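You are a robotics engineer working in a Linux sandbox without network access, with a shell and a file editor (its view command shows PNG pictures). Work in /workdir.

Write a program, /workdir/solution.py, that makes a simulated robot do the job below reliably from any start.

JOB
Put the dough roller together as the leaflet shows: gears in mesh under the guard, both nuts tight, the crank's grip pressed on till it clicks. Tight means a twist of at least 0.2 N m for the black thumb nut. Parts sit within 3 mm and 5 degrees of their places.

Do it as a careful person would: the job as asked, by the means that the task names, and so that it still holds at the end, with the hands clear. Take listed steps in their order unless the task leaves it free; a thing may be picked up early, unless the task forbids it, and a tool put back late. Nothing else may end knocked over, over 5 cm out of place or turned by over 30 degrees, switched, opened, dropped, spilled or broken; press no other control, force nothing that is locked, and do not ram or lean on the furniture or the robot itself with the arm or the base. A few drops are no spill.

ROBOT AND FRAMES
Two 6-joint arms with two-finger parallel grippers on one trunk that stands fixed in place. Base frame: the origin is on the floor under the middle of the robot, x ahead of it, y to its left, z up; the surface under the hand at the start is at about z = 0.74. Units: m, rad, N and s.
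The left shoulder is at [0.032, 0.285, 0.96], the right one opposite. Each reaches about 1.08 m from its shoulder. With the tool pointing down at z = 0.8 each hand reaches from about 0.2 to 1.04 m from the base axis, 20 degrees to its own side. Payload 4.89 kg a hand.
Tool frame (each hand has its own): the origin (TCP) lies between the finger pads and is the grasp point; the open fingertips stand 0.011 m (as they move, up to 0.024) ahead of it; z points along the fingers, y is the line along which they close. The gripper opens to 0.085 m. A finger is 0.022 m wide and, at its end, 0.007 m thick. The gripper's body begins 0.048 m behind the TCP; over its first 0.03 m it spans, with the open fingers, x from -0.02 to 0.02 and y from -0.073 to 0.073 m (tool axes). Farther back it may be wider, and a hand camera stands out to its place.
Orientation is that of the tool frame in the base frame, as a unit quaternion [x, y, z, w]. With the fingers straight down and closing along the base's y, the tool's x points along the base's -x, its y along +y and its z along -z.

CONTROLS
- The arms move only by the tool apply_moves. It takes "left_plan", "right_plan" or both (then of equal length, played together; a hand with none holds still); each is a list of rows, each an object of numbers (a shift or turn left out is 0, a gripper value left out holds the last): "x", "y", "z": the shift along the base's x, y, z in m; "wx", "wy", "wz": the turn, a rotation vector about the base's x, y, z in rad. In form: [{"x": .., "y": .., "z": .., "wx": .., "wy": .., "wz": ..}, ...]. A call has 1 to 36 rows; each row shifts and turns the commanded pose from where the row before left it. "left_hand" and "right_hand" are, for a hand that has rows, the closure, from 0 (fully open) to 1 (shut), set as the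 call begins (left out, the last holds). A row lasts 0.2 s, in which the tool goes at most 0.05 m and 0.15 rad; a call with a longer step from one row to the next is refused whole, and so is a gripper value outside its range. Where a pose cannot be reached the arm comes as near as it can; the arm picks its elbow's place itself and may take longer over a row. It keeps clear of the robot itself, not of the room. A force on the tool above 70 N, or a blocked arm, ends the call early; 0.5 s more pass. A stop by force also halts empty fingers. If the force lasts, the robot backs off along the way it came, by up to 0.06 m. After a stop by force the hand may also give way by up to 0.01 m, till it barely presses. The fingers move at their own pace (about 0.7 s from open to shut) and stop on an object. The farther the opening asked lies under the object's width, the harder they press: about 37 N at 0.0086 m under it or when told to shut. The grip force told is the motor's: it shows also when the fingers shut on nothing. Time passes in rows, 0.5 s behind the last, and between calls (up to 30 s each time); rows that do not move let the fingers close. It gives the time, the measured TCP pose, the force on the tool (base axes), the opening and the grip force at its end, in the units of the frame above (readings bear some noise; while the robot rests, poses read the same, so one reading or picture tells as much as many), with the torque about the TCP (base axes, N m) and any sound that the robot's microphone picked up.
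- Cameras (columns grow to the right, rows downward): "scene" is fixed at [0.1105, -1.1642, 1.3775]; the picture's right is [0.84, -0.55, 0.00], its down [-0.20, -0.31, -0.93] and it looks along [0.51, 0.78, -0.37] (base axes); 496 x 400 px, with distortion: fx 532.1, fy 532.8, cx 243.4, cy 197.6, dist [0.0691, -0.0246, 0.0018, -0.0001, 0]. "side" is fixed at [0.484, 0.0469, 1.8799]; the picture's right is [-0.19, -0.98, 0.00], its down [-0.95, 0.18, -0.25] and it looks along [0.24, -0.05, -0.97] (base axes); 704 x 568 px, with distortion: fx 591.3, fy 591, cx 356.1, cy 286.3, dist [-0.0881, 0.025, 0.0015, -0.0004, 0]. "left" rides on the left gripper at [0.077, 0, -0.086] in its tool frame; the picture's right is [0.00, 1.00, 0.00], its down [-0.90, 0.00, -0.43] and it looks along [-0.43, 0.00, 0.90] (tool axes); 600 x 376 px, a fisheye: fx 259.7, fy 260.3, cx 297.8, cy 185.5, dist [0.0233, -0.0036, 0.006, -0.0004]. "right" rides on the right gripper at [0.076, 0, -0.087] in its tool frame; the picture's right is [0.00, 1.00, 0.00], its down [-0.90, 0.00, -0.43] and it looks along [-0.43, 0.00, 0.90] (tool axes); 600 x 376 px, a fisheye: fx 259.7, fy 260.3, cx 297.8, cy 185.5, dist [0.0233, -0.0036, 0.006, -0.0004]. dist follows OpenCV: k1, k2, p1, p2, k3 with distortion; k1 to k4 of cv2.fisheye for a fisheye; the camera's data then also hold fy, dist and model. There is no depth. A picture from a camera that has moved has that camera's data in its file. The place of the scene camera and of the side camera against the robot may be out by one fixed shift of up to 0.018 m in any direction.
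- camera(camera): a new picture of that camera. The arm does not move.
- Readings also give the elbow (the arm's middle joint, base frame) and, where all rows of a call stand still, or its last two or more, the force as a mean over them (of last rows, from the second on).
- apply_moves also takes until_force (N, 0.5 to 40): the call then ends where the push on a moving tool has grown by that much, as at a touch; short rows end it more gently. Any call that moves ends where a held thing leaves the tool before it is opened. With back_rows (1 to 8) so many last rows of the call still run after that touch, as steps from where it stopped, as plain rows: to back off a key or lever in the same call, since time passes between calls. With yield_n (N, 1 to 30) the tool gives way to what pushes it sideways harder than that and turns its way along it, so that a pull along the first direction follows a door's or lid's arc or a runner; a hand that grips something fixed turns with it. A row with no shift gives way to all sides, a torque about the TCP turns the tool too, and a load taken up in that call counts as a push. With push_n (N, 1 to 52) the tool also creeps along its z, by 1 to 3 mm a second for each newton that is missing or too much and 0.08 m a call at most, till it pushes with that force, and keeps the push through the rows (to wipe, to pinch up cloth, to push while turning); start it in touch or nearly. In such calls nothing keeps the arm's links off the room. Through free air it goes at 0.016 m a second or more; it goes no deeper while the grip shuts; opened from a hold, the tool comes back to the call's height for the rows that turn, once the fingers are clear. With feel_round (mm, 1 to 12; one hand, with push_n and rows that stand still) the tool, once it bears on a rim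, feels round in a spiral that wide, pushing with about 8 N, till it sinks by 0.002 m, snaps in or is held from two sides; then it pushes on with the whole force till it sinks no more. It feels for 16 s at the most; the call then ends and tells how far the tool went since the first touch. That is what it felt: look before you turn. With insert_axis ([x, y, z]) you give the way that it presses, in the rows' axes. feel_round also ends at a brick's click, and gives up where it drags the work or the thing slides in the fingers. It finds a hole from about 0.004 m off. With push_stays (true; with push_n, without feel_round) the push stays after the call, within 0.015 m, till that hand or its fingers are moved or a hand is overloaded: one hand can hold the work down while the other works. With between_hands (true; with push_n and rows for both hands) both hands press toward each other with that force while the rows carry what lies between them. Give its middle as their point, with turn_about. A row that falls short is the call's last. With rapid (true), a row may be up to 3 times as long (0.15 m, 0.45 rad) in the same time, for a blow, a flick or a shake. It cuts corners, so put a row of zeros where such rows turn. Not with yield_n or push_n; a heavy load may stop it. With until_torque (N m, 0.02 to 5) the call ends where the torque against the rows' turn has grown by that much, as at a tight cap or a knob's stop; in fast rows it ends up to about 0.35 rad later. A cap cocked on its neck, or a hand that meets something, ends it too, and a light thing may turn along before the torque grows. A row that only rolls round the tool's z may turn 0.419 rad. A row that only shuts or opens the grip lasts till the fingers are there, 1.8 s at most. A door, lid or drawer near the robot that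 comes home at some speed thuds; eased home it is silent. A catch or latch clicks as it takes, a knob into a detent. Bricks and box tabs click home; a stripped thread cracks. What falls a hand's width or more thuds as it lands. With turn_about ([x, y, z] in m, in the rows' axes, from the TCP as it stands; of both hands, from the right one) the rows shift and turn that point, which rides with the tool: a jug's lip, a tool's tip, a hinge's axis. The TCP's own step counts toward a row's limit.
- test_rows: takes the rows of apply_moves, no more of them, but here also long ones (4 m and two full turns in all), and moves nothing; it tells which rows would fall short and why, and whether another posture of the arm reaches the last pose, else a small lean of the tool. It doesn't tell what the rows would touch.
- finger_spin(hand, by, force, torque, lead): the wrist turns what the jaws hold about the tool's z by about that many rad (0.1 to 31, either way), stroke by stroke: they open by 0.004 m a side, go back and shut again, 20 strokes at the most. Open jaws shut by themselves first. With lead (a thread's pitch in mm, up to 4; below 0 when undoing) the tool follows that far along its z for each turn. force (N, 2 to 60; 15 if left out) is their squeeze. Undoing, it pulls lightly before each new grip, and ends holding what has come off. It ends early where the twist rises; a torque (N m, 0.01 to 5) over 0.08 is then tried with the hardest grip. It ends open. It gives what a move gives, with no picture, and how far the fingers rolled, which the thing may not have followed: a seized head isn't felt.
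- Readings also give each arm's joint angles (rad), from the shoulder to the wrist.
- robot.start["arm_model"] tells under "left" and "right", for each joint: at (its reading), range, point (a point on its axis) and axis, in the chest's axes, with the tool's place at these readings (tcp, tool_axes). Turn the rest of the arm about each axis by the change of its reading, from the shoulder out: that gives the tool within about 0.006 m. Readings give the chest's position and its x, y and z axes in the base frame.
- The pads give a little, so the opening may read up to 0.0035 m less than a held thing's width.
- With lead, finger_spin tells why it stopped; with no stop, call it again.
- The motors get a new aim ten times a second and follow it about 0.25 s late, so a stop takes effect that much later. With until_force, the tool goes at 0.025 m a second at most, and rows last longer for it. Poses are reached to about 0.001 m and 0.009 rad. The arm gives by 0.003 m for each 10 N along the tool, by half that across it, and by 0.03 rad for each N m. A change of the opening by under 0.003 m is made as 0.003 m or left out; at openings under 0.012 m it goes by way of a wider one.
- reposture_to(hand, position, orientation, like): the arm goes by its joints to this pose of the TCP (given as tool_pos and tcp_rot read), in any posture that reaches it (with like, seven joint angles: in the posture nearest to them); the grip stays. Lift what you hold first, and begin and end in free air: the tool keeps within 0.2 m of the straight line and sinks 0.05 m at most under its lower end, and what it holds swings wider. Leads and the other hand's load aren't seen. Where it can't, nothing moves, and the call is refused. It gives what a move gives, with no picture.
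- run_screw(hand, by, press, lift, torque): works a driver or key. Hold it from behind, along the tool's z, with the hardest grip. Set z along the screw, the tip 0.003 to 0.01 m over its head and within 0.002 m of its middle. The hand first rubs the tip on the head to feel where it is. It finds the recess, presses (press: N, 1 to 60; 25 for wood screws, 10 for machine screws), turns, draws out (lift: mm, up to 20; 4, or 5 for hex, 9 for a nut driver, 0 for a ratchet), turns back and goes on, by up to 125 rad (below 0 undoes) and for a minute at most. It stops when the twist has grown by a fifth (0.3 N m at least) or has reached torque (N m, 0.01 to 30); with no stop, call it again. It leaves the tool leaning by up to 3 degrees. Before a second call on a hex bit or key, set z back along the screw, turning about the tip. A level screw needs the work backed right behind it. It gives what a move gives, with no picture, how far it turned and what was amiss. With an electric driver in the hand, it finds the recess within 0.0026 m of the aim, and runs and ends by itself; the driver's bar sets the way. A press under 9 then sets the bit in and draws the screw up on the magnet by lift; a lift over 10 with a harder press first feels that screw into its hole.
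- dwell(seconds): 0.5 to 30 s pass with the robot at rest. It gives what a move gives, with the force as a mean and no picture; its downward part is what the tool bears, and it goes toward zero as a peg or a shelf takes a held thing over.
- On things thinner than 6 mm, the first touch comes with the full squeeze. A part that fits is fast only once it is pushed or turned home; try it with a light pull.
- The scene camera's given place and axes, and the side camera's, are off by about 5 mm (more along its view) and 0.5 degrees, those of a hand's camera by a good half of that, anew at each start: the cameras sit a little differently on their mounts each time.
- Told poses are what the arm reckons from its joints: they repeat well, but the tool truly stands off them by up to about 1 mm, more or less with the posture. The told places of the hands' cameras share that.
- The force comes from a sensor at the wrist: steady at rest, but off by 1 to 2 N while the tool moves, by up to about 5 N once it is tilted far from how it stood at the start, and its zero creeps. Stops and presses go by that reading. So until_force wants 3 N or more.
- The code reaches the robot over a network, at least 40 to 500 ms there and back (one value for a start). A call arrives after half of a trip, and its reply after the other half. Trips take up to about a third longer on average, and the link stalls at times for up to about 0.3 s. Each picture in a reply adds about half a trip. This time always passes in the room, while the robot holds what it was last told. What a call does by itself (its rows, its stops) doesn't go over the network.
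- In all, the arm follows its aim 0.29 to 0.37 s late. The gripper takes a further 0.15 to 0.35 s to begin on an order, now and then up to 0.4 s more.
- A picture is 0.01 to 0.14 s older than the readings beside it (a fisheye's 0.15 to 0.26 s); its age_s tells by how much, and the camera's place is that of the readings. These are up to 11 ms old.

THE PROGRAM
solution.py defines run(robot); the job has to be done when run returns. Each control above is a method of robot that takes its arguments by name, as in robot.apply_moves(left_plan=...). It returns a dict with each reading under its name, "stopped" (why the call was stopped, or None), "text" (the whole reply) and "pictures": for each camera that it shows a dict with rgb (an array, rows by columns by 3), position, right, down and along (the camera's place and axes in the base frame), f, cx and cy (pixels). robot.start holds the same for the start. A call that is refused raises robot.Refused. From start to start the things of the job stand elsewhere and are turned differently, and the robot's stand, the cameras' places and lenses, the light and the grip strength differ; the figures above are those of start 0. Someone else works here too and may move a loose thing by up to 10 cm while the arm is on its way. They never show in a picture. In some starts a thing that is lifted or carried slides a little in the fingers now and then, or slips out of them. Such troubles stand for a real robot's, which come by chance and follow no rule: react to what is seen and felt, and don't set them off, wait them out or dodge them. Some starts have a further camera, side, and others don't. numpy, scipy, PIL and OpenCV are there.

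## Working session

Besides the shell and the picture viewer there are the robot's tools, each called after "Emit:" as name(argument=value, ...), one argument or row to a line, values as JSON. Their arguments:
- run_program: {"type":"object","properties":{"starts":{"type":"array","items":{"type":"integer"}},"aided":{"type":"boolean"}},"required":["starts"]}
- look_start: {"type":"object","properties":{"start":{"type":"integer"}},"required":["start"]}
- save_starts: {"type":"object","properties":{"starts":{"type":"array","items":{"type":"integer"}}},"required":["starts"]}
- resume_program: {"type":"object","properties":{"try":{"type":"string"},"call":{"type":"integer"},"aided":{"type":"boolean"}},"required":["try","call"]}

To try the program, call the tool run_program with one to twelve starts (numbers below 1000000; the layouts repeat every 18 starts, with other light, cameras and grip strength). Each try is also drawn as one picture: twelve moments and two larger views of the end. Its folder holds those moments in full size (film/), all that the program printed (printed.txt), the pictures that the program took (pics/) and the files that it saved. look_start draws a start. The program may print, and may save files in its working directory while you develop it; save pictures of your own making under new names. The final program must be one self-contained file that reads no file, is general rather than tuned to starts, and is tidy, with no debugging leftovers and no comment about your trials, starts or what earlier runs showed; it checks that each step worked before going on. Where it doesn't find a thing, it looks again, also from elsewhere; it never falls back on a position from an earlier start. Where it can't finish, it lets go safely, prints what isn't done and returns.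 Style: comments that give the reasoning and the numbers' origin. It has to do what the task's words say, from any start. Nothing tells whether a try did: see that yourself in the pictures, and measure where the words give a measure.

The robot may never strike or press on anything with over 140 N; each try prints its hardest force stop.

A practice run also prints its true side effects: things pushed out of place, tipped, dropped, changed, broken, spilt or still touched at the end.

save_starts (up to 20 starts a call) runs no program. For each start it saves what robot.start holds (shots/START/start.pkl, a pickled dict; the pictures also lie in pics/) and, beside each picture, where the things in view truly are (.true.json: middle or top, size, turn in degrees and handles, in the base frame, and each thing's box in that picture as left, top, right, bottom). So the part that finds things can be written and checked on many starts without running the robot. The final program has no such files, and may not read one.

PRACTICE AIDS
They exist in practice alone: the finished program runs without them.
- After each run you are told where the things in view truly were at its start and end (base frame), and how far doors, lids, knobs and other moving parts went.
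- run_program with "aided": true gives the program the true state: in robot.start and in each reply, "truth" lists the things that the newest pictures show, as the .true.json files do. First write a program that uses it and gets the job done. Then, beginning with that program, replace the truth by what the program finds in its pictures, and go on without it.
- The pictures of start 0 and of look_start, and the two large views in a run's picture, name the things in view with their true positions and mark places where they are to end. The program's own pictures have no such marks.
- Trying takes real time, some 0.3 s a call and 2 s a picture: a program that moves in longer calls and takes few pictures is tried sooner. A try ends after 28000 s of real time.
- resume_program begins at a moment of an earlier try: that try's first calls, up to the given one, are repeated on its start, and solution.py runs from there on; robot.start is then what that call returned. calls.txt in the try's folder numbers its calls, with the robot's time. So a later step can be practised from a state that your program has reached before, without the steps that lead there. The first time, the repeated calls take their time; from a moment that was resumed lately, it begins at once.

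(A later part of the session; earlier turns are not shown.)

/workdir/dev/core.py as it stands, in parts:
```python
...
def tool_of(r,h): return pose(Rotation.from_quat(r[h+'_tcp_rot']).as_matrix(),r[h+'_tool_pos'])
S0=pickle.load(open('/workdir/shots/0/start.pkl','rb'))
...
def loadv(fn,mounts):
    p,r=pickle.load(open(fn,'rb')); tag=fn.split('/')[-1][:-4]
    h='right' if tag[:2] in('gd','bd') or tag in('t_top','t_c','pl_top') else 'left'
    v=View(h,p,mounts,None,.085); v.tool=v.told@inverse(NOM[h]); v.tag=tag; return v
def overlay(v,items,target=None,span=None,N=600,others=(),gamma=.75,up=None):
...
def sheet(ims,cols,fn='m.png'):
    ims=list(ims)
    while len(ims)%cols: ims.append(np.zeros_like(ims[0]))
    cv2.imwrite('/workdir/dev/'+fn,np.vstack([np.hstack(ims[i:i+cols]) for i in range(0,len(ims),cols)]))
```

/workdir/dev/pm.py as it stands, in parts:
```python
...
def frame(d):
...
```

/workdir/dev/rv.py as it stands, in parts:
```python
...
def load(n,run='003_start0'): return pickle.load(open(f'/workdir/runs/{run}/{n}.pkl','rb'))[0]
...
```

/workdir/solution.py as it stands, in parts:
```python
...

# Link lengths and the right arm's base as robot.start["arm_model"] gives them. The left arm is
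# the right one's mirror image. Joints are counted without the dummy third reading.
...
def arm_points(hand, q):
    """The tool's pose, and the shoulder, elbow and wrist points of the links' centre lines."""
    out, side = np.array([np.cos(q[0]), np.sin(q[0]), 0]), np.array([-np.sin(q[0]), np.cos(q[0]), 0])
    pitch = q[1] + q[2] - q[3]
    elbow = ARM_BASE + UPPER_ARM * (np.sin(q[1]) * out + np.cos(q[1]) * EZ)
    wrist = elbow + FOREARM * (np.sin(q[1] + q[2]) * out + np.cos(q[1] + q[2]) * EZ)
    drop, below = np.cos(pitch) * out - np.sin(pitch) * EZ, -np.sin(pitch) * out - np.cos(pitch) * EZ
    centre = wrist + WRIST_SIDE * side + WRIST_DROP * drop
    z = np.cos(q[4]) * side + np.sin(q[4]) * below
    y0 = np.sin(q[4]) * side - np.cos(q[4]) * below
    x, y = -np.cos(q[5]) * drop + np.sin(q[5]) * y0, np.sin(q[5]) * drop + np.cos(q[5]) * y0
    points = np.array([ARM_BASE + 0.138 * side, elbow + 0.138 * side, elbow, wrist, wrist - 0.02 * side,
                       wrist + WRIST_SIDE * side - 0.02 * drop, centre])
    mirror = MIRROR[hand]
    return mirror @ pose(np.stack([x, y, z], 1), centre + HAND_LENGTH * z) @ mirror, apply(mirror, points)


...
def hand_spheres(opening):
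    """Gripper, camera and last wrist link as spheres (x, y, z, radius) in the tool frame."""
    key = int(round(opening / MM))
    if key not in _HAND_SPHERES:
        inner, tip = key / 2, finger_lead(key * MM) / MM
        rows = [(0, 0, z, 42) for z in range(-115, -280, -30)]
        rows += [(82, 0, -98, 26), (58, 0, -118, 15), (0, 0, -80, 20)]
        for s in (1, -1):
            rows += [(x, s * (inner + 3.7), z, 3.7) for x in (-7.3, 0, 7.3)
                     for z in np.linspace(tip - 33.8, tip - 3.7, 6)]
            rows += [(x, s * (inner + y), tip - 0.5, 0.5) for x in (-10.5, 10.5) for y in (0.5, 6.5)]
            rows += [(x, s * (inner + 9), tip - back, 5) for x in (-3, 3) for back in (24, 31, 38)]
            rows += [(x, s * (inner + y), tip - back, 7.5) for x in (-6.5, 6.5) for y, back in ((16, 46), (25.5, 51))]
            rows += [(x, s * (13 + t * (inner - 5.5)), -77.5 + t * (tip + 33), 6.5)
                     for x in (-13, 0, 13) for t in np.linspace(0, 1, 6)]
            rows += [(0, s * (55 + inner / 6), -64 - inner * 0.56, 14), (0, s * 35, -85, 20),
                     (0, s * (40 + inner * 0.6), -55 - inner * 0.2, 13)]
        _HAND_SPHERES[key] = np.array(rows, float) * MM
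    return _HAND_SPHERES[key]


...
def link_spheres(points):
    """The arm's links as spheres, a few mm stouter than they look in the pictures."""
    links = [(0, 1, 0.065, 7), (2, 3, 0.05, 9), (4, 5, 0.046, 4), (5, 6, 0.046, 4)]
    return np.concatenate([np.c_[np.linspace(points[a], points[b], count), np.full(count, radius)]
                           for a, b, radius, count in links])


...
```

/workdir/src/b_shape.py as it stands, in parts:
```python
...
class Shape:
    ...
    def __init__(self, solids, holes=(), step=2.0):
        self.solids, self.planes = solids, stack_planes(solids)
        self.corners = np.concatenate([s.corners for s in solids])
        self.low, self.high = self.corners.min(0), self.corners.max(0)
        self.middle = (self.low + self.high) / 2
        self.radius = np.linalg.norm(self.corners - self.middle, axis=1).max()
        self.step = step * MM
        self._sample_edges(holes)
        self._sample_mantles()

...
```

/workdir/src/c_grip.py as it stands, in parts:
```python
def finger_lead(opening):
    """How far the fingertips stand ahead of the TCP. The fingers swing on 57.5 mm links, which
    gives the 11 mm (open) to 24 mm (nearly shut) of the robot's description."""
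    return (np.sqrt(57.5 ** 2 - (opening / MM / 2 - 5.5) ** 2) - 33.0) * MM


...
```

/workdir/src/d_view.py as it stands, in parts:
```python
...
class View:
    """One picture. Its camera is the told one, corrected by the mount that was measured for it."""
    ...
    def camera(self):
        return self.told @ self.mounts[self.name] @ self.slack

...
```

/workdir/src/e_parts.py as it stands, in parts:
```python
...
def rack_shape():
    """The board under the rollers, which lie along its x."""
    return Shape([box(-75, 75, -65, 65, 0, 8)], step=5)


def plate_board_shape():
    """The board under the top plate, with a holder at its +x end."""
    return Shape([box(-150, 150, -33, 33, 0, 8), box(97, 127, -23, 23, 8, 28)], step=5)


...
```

View /workdir/dev/m.png

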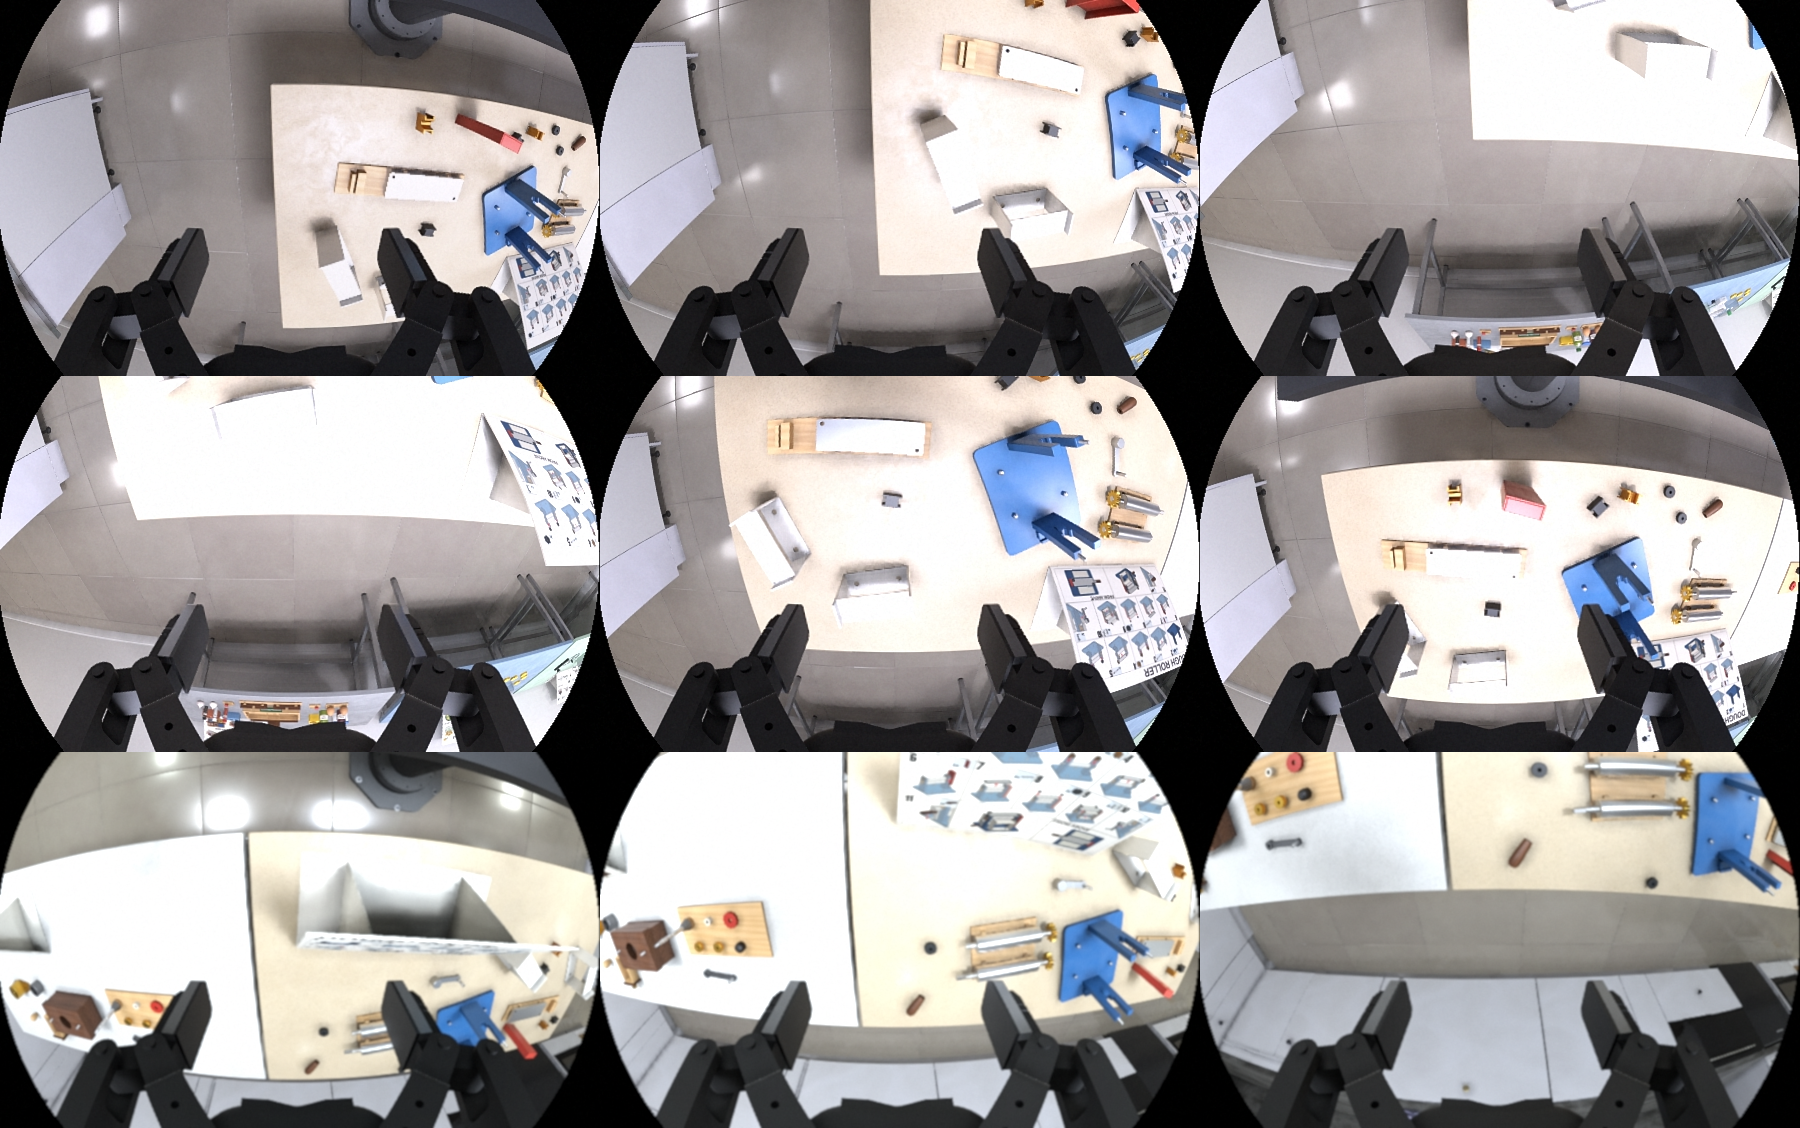

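```bash
cd /workdir && cp -r src dev/src_old && cat > src/a_base.py <<'E'
"""Puts the dough roller together in the order of its leaflet.

The hands' cameras do all the seeing. A survey finds the parts by their outlines and colours, and
pictures of the frame from many sides measure how each camera sits on its hand. From then on each
part is measured just before it is taken, and again in the hand, in one picture with the place it
goes to, so that the errors of arm and camera cancel. Every fit is felt going in and looked at
afterwards; a part that was moved, slid or fell is looked for anew and taken again.
"""

import itertools

import cv2
import numpy as np
from scipy import ndimage
from scipy.spatial import ConvexHull
from scipy.spatial.transform import Rotation

MM = 0.001
EX, EY, EZ = np.eye(3)
HANDS = ("left", "right")
OTHER = {"left": "right", "right": "left"}


class Setback(Exception):
    """A step went wrong in a way that a fresh look and another attempt may mend."""


# ---------------------------------------------------------------------------------------------
# Poses: 4 x 4 matrices, in metres. Where it says so, a function takes stacks of them as well.
# ---------------------------------------------------------------------------------------------

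def unit(v):
    v = np.asarray(v, float)
    return v / (np.linalg.norm(v, axis=-1, keepdims=True) + 1e-12)


def pose(rotation=None, position=(0, 0, 0)):
    T = np.eye(4)
    if rotation is not None:
        T[:3, :3] = rotation
    T[:3, 3] = position
    return T


def shift(x=0.0, y=0.0, z=0.0):
    return pose(None, (x, y, z))


def turn(axis, degrees):
    return pose(cv2.Rodrigues(np.radians(degrees) * np.asarray(axis, float))[0])


def inverse(T):
    return pose(T[:3, :3].T, -T[:3, :3].T @ T[:3, 3])


def apply(T, points):
    return np.asarray(points, float) @ T[:3, :3].T + T[:3, 3]


def moved(T, by):
    """T, or a stack, shifted in the outer axes."""
    T = T.copy()
    T[..., :3, 3] += by
    return T


def twisted(T, twist):
    """T shifted by twist[:3] and turned about its own origin by twist[3:], in the outer axes."""
    return pose(cv2.Rodrigues(np.array(twist[3:], float))[0] @ T[:3, :3], T[:3, 3] + twist[:3])


def twist_between(A, B):
    return np.r_[B[:3, 3] - A[:3, 3], Rotation.from_matrix(B[:3, :3] @ A[:3, :3].T).as_rotvec()]


def gap_between(A, B):
    """Distance (m) and angle (degrees) between two poses."""
    twist = twist_between(A, B)
    return np.linalg.norm(twist[:3]), np.degrees(np.linalg.norm(twist[3:]))


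def line_between(A, B, step, swing=0.14):
    """Evenly spaced poses after A up to B, at most step (m) and swing (rad) apart."""
    twist = twist_between(A, B)
    count = int(max(np.linalg.norm(twist[:3]) / step, np.linalg.norm(twist[3:]) / swing)) + 1
    return [twisted(A, twist * (k + 1) / count) for k in range(count)]


def axes_from(z, y):
    """The rotation with this z axis whose y axis lies nearest to the given one."""
    z = unit(z)
    x = unit(np.cross(y, z))
    return np.stack([x, np.cross(z, x), z], 1)


def levelled(T):
    """T turned by the least angle that makes its z axis point straight up."""
    return twisted(T, np.r_[0, 0, 0, np.cross(T[:3, 2], EZ)])
E
cat > src/g_kin.py <<'E'


# ---------------------------------------------------------------------------------------------
# The arms' geometry, and what they would hit. These functions take stacks of poses or joints.
# ---------------------------------------------------------------------------------------------

# Link lengths and the right arm's base as robot.start["arm_model"] gives them. The left arm is
# the right one's mirror image. Joints are counted without the dummy third reading.
UPPER_ARM, FOREARM, WRIST_SIDE, WRIST_DROP, HAND_LENGTH = 0.425, 0.392, 0.134, 0.100, 0.242
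ARM_BASE = np.array([0.06, -0.42, 0.96])
MIRROR = {"left": np.diag([1.0, -1, 1, 1]), "right": np.eye(4)}
# Inside the true ranges by a margin, and clear of the straight elbow and the straight wrist,
# where small tool moves take large joint moves.
JOINT_LOW = np.array([-1.6, -1.4, 0.2, -1.05, 0.3, -2.98])
JOINT_HIGH = np.array([1.9, 1.8, 2.75, 4.6, np.pi - 0.3, 2.98])
# The hand camera's nominal place: 76 mm to the side, 86 mm back, pitched by 25.5 degrees.
CAMERA_ON_TOOL = shift(0.076, 0, -0.086) @ turn(EY, -25.5) @ turn(EZ, 90)
FULL_OPENING = 0.085
DOWN = turn(EY, 180)


def dot(a, b):
    return (a * b).sum(-1, keepdims=True)


def arm_plane(heading):
    """The level directions along and across the plane in which the arm folds."""
    return np.cos(heading) * EX + np.sin(heading) * EY, np.cos(heading) * EY - np.sin(heading) * EX


def arm_points(hand, q):
    """The tool's pose, and the shoulder, elbow and wrist points of the links' centre lines."""
    heading, shoulder, fold, wrist_pitch, bend, roll = np.split(np.asarray(q), 6, -1)
    out, side = arm_plane(heading)
    pitch = shoulder + fold - wrist_pitch
    elbow = ARM_BASE + UPPER_ARM * (np.sin(shoulder) * out + np.cos(shoulder) * EZ)
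    wrist = elbow + FOREARM * (np.sin(shoulder + fold) * out + np.cos(shoulder + fold) * EZ)
    drop, below = np.cos(pitch) * out - np.sin(pitch) * EZ, -np.sin(pitch) * out - np.cos(pitch) * EZ
    centre = wrist + WRIST_SIDE * side + WRIST_DROP * drop
    z = np.cos(bend) * side + np.sin(bend) * below
    across = np.sin(bend) * side - np.cos(bend) * below
    x, y = np.sin(roll) * across - np.cos(roll) * drop, np.cos(roll) * across + np.sin(roll) * drop
    tool = np.zeros((*heading.shape[:-1], 4, 4))
    tool[..., :3, :], tool[..., 3, 3] = np.stack([x, y, z, centre + HAND_LENGTH * z], -1), 1
    points = np.stack([ARM_BASE + 0.138 * side, elbow + 0.138 * side, elbow, wrist, wrist - 0.02 * side,
                       wrist + WRIST_SIDE * side - 0.02 * drop, centre], -2)
    return MIRROR[hand] @ tool @ MIRROR[hand], apply(MIRROR[hand], points)


def tool_at(hand, q):
    return arm_points(hand, q)[0]


def joints_for(hand, tool):
    """The joints that put the tool there, elbow up and wrist as at the start; NaN if too far."""
    T = MIRROR[hand] @ tool @ MIRROR[hand]
    x, z = T[..., :3, 0], T[..., :3, 2]
    centre = T[..., :3, 3] - HAND_LENGTH * z - ARM_BASE
    with np.errstate(invalid="ignore"):
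        span = np.hypot(centre[..., :1], centre[..., 1:2])
        heading = np.arctan2(centre[..., 1:2], centre[..., :1]) - np.arcsin(WRIST_SIDE / span)
        out, side = arm_plane(heading)
        pitch = np.arctan2(-dot(z, out), -z[..., 2:])
        drop, below = np.cos(pitch) * out - np.sin(pitch) * EZ, -np.sin(pitch) * out - np.cos(pitch) * EZ
        wrist = centre - WRIST_DROP * drop
        r, h = dot(wrist, out), wrist[..., 2:]
        fold = np.arccos((r * r + h * h - UPPER_ARM ** 2 - FOREARM ** 2) / (2 * UPPER_ARM * FOREARM))
    shoulder = np.arctan2(r, h) - np.arctan2(FOREARM * np.sin(fold), UPPER_ARM + FOREARM * np.cos(fold))
    bend = np.arccos(np.clip(dot(z, side), -1, 1))
    roll = np.arctan2(dot(x, np.sin(bend) * side - np.cos(bend) * below), -dot(x, drop))
    return np.concatenate([heading, shoulder, fold, shoulder + fold - pitch, bend, roll], -1)


def strain(q):
    """0 for a comfortable posture, growing toward the joints' limits, infinite beyond them."""
    room = np.nan_to_num(np.minimum(q - JOINT_LOW, JOINT_HIGH - q), nan=-1.0)
    return np.where(room.min(-1) > 0, (np.maximum(0, 1 - room / 0.4) ** 2).sum(-1), np.inf)


def hand_spheres(opening):
    """Gripper, camera and last wrist link as spheres (x, y, z, radius) in the tool frame."""
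    inner, tip = opening / MM / 2, finger_lead(opening) / MM
    rows = [(0, 0, z, 42) for z in range(-115, -250, -30)]
    rows += [(82, 0, -98, 26), (58, 0, -118, 15), (0, 0, -80, 20)]
    for s in (1, -1):
        rows += [(x, s * (inner + 3.7), z, 3.7) for x in (-7.3, 0, 7.3)
                 for z in np.linspace(tip - 33.8, tip - 3.7, 5)]
        rows += [(x, s * (inner + y), tip - 0.5, 0.5) for x in (-10.5, 10.5) for y in (0.5, 6.5)]
        rows += [(0, s * (inner + 9), tip - back, 6) for back in (25, 35)]
        rows += [(x, s * (inner + y), tip - back, 7.5) for x in (-6.5, 6.5) for y, back in ((16, 46), (25.5, 51))]
        rows += [(x, s * (13 + t * (inner - 5.5)), -77.5 + t * (tip + 33), 6.5)
                 for x in (-13, 0, 13) for t in np.linspace(0, 1, 5)]
        rows += [(0, s * (55 + inner / 6), -64 - inner * 0.56, 14), (0, s * 35, -85, 20),
                 (0, s * (40 + inner * 0.6), -55 - inner * 0.2, 13)]
    return np.array(rows, float) * MM


def placed(T, spheres):
    centres = spheres[:, :3] @ np.swapaxes(T[..., :3, :3], -1, -2) + T[..., None, :3, 3]
    return np.concatenate([centres, np.broadcast_to(spheres[:, 3:], (*centres.shape[:-1], 1))], -1)


def link_spheres(points):
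    """The arm's links as spheres, a few mm stouter than they look in the pictures."""
    links = [(0, 1, 0.065, 7), (2, 3, 0.05, 9), (4, 5, 0.046, 4), (5, 6, 0.046, 4)]
    centres = np.concatenate([np.linspace(points[..., a, :], points[..., b, :], count, axis=-2)
                              for a, b, _, count in links], -2)
    radii = np.concatenate([np.full((count, 1), radius) for _, _, radius, count in links])
    return np.concatenate([centres, np.broadcast_to(radii, (*centres.shape[:-1], 1))], -1)


def stout_spheres(hand, q):
    """A whole arm with its open hand, without the fingers' fine detail."""
    tool, points = arm_points(hand, q)
    return np.concatenate([link_spheres(points), placed(tool, STOUT_HAND)], -2)


def sphere_gap(a, b):
    apart = np.linalg.norm(a[..., :, None, :3] - b[..., None, :, :3], axis=-1)
    return (apart - a[..., :, None, 3] - b[..., None, :, 3]).min()


STOUT_HAND = np.r_[[row for row in hand_spheres(0.05) if row[3] > 0.012], [(0, 0, -0.015, 0.04)]]


class Obstacles:
    """The table's plane, the boxes round the solids of (shape, pose) items, and the other arm."""

    # The robot keeps clear of itself and would stop short of a pose that comes nearer than this.
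    ARM_GAP = 0.025
    # Clearances are told up to this much.
    RANGE = 0.06

    def __init__(self, floor, items, other_arm=None):
        self.floor, self.other_arm = floor, other_arm
        # One box far below keeps the arrays from being empty.
        frames, halves = [shift(z=-9)], [np.zeros(3)]
        for shape, T in items:
            frames += [T @ shift(*middle) for middle, _ in shape.boxes]
            halves += [half for _, half in shape.boxes]
        frames, self.halves = np.array(frames, np.float32), np.array(halves, np.float32)
        self.axes, self.middles = frames[:, :3, :3], frames[:, :3, 3]
        self.extents = np.einsum("bij,bj->bi", np.abs(self.axes), self.halves)

    def clearance(self, spheres, floor=None):
        spheres = spheres.reshape(-1, 4).astype(np.float32)
        centres, radii = spheres[:, :3], spheres[:, 3]
        gap = min(self.RANGE, (centres[:, 2] - radii).min() - (self.floor if floor is None else floor))
        low, high = (centres - radii[:, None]).min(0), (centres + radii[:, None]).max(0)
        near = ((self.middles + self.extents > low - gap) & (self.middles - self.extents < high + gap)).all(1)
        if gap > 0 and near.any():
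            axes = self.axes[near]
            offsets = centres @ np.concatenate(axes, 1) - np.einsum("bi,bij->bj", self.middles[near], axes).ravel()
            squares = np.maximum(np.abs(offsets) - self.halves[near].ravel(), 0) ** 2
            distances = np.sqrt((squares[:, 0::3] + squares[:, 1::3] + squares[:, 2::3]).min(1))
            gap = min(gap, (distances - radii).min())
        return gap

    def arm_clearance(self, hand, q):
        """The same for the links, which also have to spare the other arm and their own hand."""
        if not np.isfinite(strain(q)).all():
            return -1.0
        tool, points = arm_points(hand, q)
        links, stout = link_spheres(points), placed(tool, STOUT_HAND)
        gap = min(self.clearance(links), sphere_gap(links[..., :12, :], stout))
        if self.other_arm is not None:
            gap = min(gap, sphere_gap(np.concatenate([links, stout], -2), self.other_arm) - self.ARM_GAP)
        return gap
E
python3 - <<'E'
import re
s=open('/workdir/src/b_shape.py').read()
s=s.replace("""        self.step = step * MM
""","""        self.boxes = [((s.corners.min(0) + s.corners.max(0)) / 2, np.ptp(s.corners, axis=0) / 2) for s in solids]
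        self.step = step * MM
""")
open('/workdir/src/b_shape.py','w').write(s)
E
cat > src/h_arms.py <<'E'


# ---------------------------------------------------------------------------------------------
# Talking to the robot
# ---------------------------------------------------------------------------------------------

class Arms:
    """Moves the hands through absolute poses, and keeps the latest readings."""

    ROWS_PER_CALL = 36

    def __init__(self, robot):
        self.robot, self.reading = robot, robot.start
        self.aim = {hand: self.tool(hand) for hand in HANDS}
        self.sounds = []
        # How each camera sits on its hand as told (a mean, as single readings are rounded),
        # and the correction to that, which World.calibrate measures.
        self.told_mounts = {hand: [] for hand in HANDS}
        self.mounts = {hand: np.eye(4) for hand in HANDS}

    def tool(self, hand):
        return pose(Rotation.from_quat(self.reading[hand + "_tcp_rot"]).as_matrix(), self.reading[hand + "_tool_pos"])

    def joints(self, hand):
        q = joints_for(hand, self.tool(hand))
        return q if np.isfinite(q).all() else np.delete(self.reading[hand + "_joint angles"], 2)

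    def opening(self, hand):
        return self.reading[hand + "_grip_width"]

    def force(self, hand):
        return np.array(self.reading[hand + "_wrist_force"])

    def call(self, control, hands, **arguments):
        """Runs a control that moves these hands; tells why it stopped, or None."""
        try:
            self.reading = getattr(self.robot, control)(**arguments)
        except self.robot.Refused as refusal:
            raise Setback(f"the robot refused: {refusal}") from refusal
        if self.reading.get("heard"):
            self.sounds.append(str(self.reading["heard"]))
        for hand in hands:
            # A stop, and any control that steers by itself, leaves the aim at the measured pose.
            if self.reading["stopped"] or control != "apply_moves":
                self.aim[hand] = self.tool(hand)
        return self.reading["stopped"]

    def follow(self, paths, rest=2, **options):
        """Plays a list of poses for each hand, then rests so many rows, as the arm runs late."""
        paths = {hand: [*path, *[path[-1]] * rest] for hand, path in paths.items()}
        for first in range(0, max(map(len, paths.values())), self.ROWS_PER_CALL):
            plans, ends = {}, {}
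            for hand, path in paths.items():
                part = [self.aim[hand], *path[first:first + self.ROWS_PER_CALL]]
                plans[hand + "_plan"] = [dict(zip(("x", "y", "z", "wx", "wy", "wz"), map(float, twist_between(a, b))))
                                         for a, b in zip(part, part[1:])]
                ends[hand] = part[-1]
            stopped = self.call("apply_moves", paths, **plans, **options)
            if stopped:
                return stopped
            self.aim.update(ends)
        return None

    def slide(self, hand, goal, step=0.025, **options):
        return self.follow({hand: line_between(self.aim[hand], goal, step)}, **options)

    def settle(self, hand, goal, lever=0.0):
        """Reaches goal as exactly as the arm can, for a point that far ahead of the TCP.

        The arm ignores errors under 1 mm and 0.009 rad, but follows a larger step well. So the
        goal is approached from just beyond those bounds, and what is still missing is added."""
        aside = goal @ shift(z=-3 * MM) @ turn(EZ, 1.5)
        for _ in range(3):
            stopped = self.follow({hand: [*line_between(self.aim[hand], aside, 0.02), goal]})
            if stopped:
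                return stopped
            miss = twist_between(goal, self.tool(hand))
            if np.linalg.norm(miss[:3] + np.cross(miss[3:], lever * goal[:3, 2])) < 0.45 * MM:
                break
            self.aim[hand] = self.tool(hand)
        return None

    def set_opening(self, openings):
        closures = {hand + "_hand": float(np.clip(1 - width / FULL_OPENING, 0, 1)) for hand, width in openings.items()}
        return self.follow({hand: [self.aim[hand]] for hand in openings}, rest=3, **closures)

    def look(self, hand):
        picture = self.robot.camera(camera=hand)["pictures"][hand]
        view = View(hand, picture, self.mounts, opening=self.opening(hand))
        self.told_mounts[hand].append(twist_between(CAMERA_ON_TOOL, inverse(self.tool(hand)) @ view.told))
        view.tool = view.told @ inverse(twisted(CAMERA_ON_TOOL, np.median(self.told_mounts[hand], 0)))
        return view
E
python3 - <<'E'
exec(open('/workdir/dev/core.py').read())
import time
rng=np.random.default_rng(0);q=rng.uniform(JOINT_LOW,JOINT_HIGH,(1000,6))
for h in HANDS:
    T=tool_at(h,q);t=time.time();q2=joints_for(h,T);print(time.time()-t,np.mean(np.abs(q2-q).max(1)<1e-6),np.nanmax(np.abs(tool_at(h,q2)-T)))
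    print(joints_for(h,tool_of(S0,h)),S0[h+'_joint angles'],strain(joints_for(h,tool_of(S0,h))))
print(len(hand_spheres(.03)),STOUT_HAND.shape,stout_spheres('left',q).shape)
E
```

```text
0.0026237964630126953 0.71 1.0408340855860843e-15
[0.20295655 0.04290188 1.67848578 1.72138766 1.57079633 0.20295655] [0.202, 0.042, 0.0, 1.679, 1.723, 1.571, 0.202] 0.0
0.0017290115356445312 0.71 1.0408340855860843e-15
[-0.21596403  0.28637979  1.41074962  1.6971294   1.57079633 -0.21396403] [-0.216, 0.286, 0.0, 1.41, 1.696, 1.571, -0.215] 0.0
94 (15, 4) (1000, 39, 4)
```

```bash
cd /workdir && ls runs/003_start0/*.pkl | xargs -n1 basename | tr '\n' ' '; ls runs/004_start0/*.pkl | xargs -n1 basename | tr '\n' ' '; cat dev/fit2.py | head -40; python3 -c "
import pickle;d=pickle.load(open('/workdir/dev/fit2.pkl','rb'));print(type(d),len(d));print(d if len(str(d))<1500 else [type(x) for x in d])"
```

```text
b_a.pkl b_b.pkl b_c.pkl b_d.pkl b_top.pkl bd.pkl c_a.pkl c_b.pkl c_top.pkl f_a.pkl f_b.pkl f_c.pkl f_top.pkl g_a.pkl g_b.pkl g_c.pkl g_top.pkl gd_a.pkl gd_b.pkl gd_c.pkl gd_top.pkl k_a.pkl k_b.pkl k_top.pkl n_a.pkl n_top.pkl p1_a.pkl p1_b.pkl p1_c.pkl p1_d.pkl p1_top.pkl p2_a.pkl p2_c.pkl p2_top.pkl pl_a.pkl pl_b.pkl pl_top.pkl r_a.pkl r_b.pkl r_c.pkl r_e.pkl r_f.pkl r_g.pkl r_top.pkl t_a.pkl t_b.pkl t_c.pkl t_top.pkl bronze_0.pkl bronze_1.pkl crank_0.pkl crank_1.pkl crank_under.pkl grip_0.pkl grip_1.pkl grip_under.pkl guard_0.pkl guard_1.pkl keeper_0.pkl keeper_1.pkl long_0.pkl long_1.pkl nut_0.pkl nut_1.pkl nut_under.pkl plate_0.pkl plate_1.pkl table_0.pkl table_1.pkl from pm import *
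mounts,Df,Tf=pickle.load(open('fit1.pkl','rb'))
V={f.split('/')[-1][:-4]:loadv(f,mounts) for f in glob.glob('../runs/003_start0/*.pkl')}
PL=[1,1,0,0,0,1];ALL=[1]*6
def c(T,off): return T@shift(*(-np.array(off)*MM))
objs={'frame':dict(fn=frame,d=Df,T=Tf,dof=PL,fix=['ch']),
 'long':dict(fn=roller,d=Dlong,T=c(P(.77,.283,.769,-92),(-6,0,0)),dof=[1,1,1,0,0,1],fix=['gr']),
 'short':dict(fn=roller,d=Dshort,T=c(P(.842,.27,.769,-92),(5,0,0)),dof=[1,1,1,0,0,1],fix=['gr']),
 'crank':dict(fn=crank,d=Dc,T=c(P(.581,.243,.74,114+180),(32.5,0,0)),dof=PL),
 'nut':dict(fn=nut,d=Dn,T=P(.66,.212,.74,0),dof=[1,1,0,0,0,0]),
 'grip':dict(fn=grip,d=Dg,T=c(P(.619,.106,.751,-8)@turn(EY,86),(0,0,28)),dof=ALL),
 'b1':dict(fn=block,d=Dbr,T=P(.683,-.113,.74,-99),dof=PL),'b2':dict(fn=block,d=dict(Dbr),T=P(.593,-.309,.74,-124),dof=PL),
 'k':dict(fn=block,d=Dk,T=P(.605,-.22,.74,166),dof=PL),
 'plate':dict(fn=plate,d=Dp,T=P(.711,-.354,.756,-95),dof=[1,1,1,0,0,1]),
 'table':dict(fn=table,d=Dt,T=P(.859,-.218,.74,-93),dof=PL),
 'guard':dict(fn=guard,d=Dgd,T=P(.906,-.511,.74,-80),dof=PL)}
G={'frame':'f_top f_a f_b f_c p1_top p2_top p1_a p1_b p1_c p1_d p2_a p2_c','long':'r_top r_a r_b r_c r_e r_f r_g','short':'r_top r_a r_b r_e r_f r_g','crank':'c_top c_a c_b n_top','nut':'n_top n_a c_b','grip':'g_top g_a g_b g_c p1_top','b1':'b_top b_a b_d','b2':'b_b b_c k_b k_top','k':'k_top k_a k_b b_c','plate':'pl_a pl_b b_b k_a pl_top bd','table':'t_a t_b t_top t_c pl_top gd_c gd_a','guard':'gd_a gd_b gd_c gd_top pl_top pl_b bd'}
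for k,g in G.items():
    if k=='frame':continue
    bundle({k:objs[k]},[(V[n],[k]) for n in g.split()],[8,6,4,3],fitdims=False,slack=False,fitmount=False,verbose=False)
L=[(v,[k for k,g in G.items() if n in g.split()]) for n,v in V.items()]
bundle(objs,L,[6,5,4,3,3,2,2,2])
pickle.dump((mounts,{k:(o['d'],o['T']) for k,o in objs.items()}),open('fit2.pkl','wb'))
sheet([overlay(V[n],[(objs[k]['sh'],objs[k]['T'])],N=450) for n,k in [('r_top','long'),('r_e','short'),('c_a','crank'),('n_a','nut'),('g_b','grip'),('b_c','b2'),('k_b','k'),('pl_b','plate'),('t_b','table'),('t_c','table'),('gd_b','guard'),('gd_c','guard')]],4,'m2.png')
<class 'tuple'> 2
[<class 'dict'>, <class 'dict'>]
```

```bash
cd /workdir && cat > dev/c0.py <<'E'
exec(open('/workdir/dev/core.py').read())
M0,O0=pickle.load(open('/workdir/dev/fit2.pkl','rb'))
V0={f.split('/')[-1][:-4]:loadv(f,M0) for f in glob.glob('/workdir/runs/003_start0/*.pkl')}
E
python3 - <<'E'
exec(open('/workdir/dev/c0.py').read())
np.set_printoptions(precision=4,suppress=True)
for k in('long','short','plate'):print(k,O0[k][1][:3,3],np.degrees(np.arctan2(O0[k][1][1,0],O0[k][1][0,0])))
L,S=O0['long'][1],O0['short'][1]
R=L.copy();R[:3,3]=(L[:3,3]+S[:3,3])/2;R[2,3]=.74;R=levelled(R)
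B=O0['plate'][1]@shift(.045);B[2,3]=.74
rk,pb=rack_shape(),plate_board_shape()
sheet([overlay(V0[n],[(rk,R)],span=.26,N=560) for n in('r_top','r_a','r_b')]+[overlay(V0[n],[(pb,B)],span=.34,N=560) for n in('pl_top','pl_a','bd')],3)
E
```

```text
long [0.7701 0.2799 0.7688] -91.84417583367791
short [0.8422 0.2774 0.7686] -91.8667800307693
plate [ 0.7102 -0.3545  0.7555] -95.13032390178132
```

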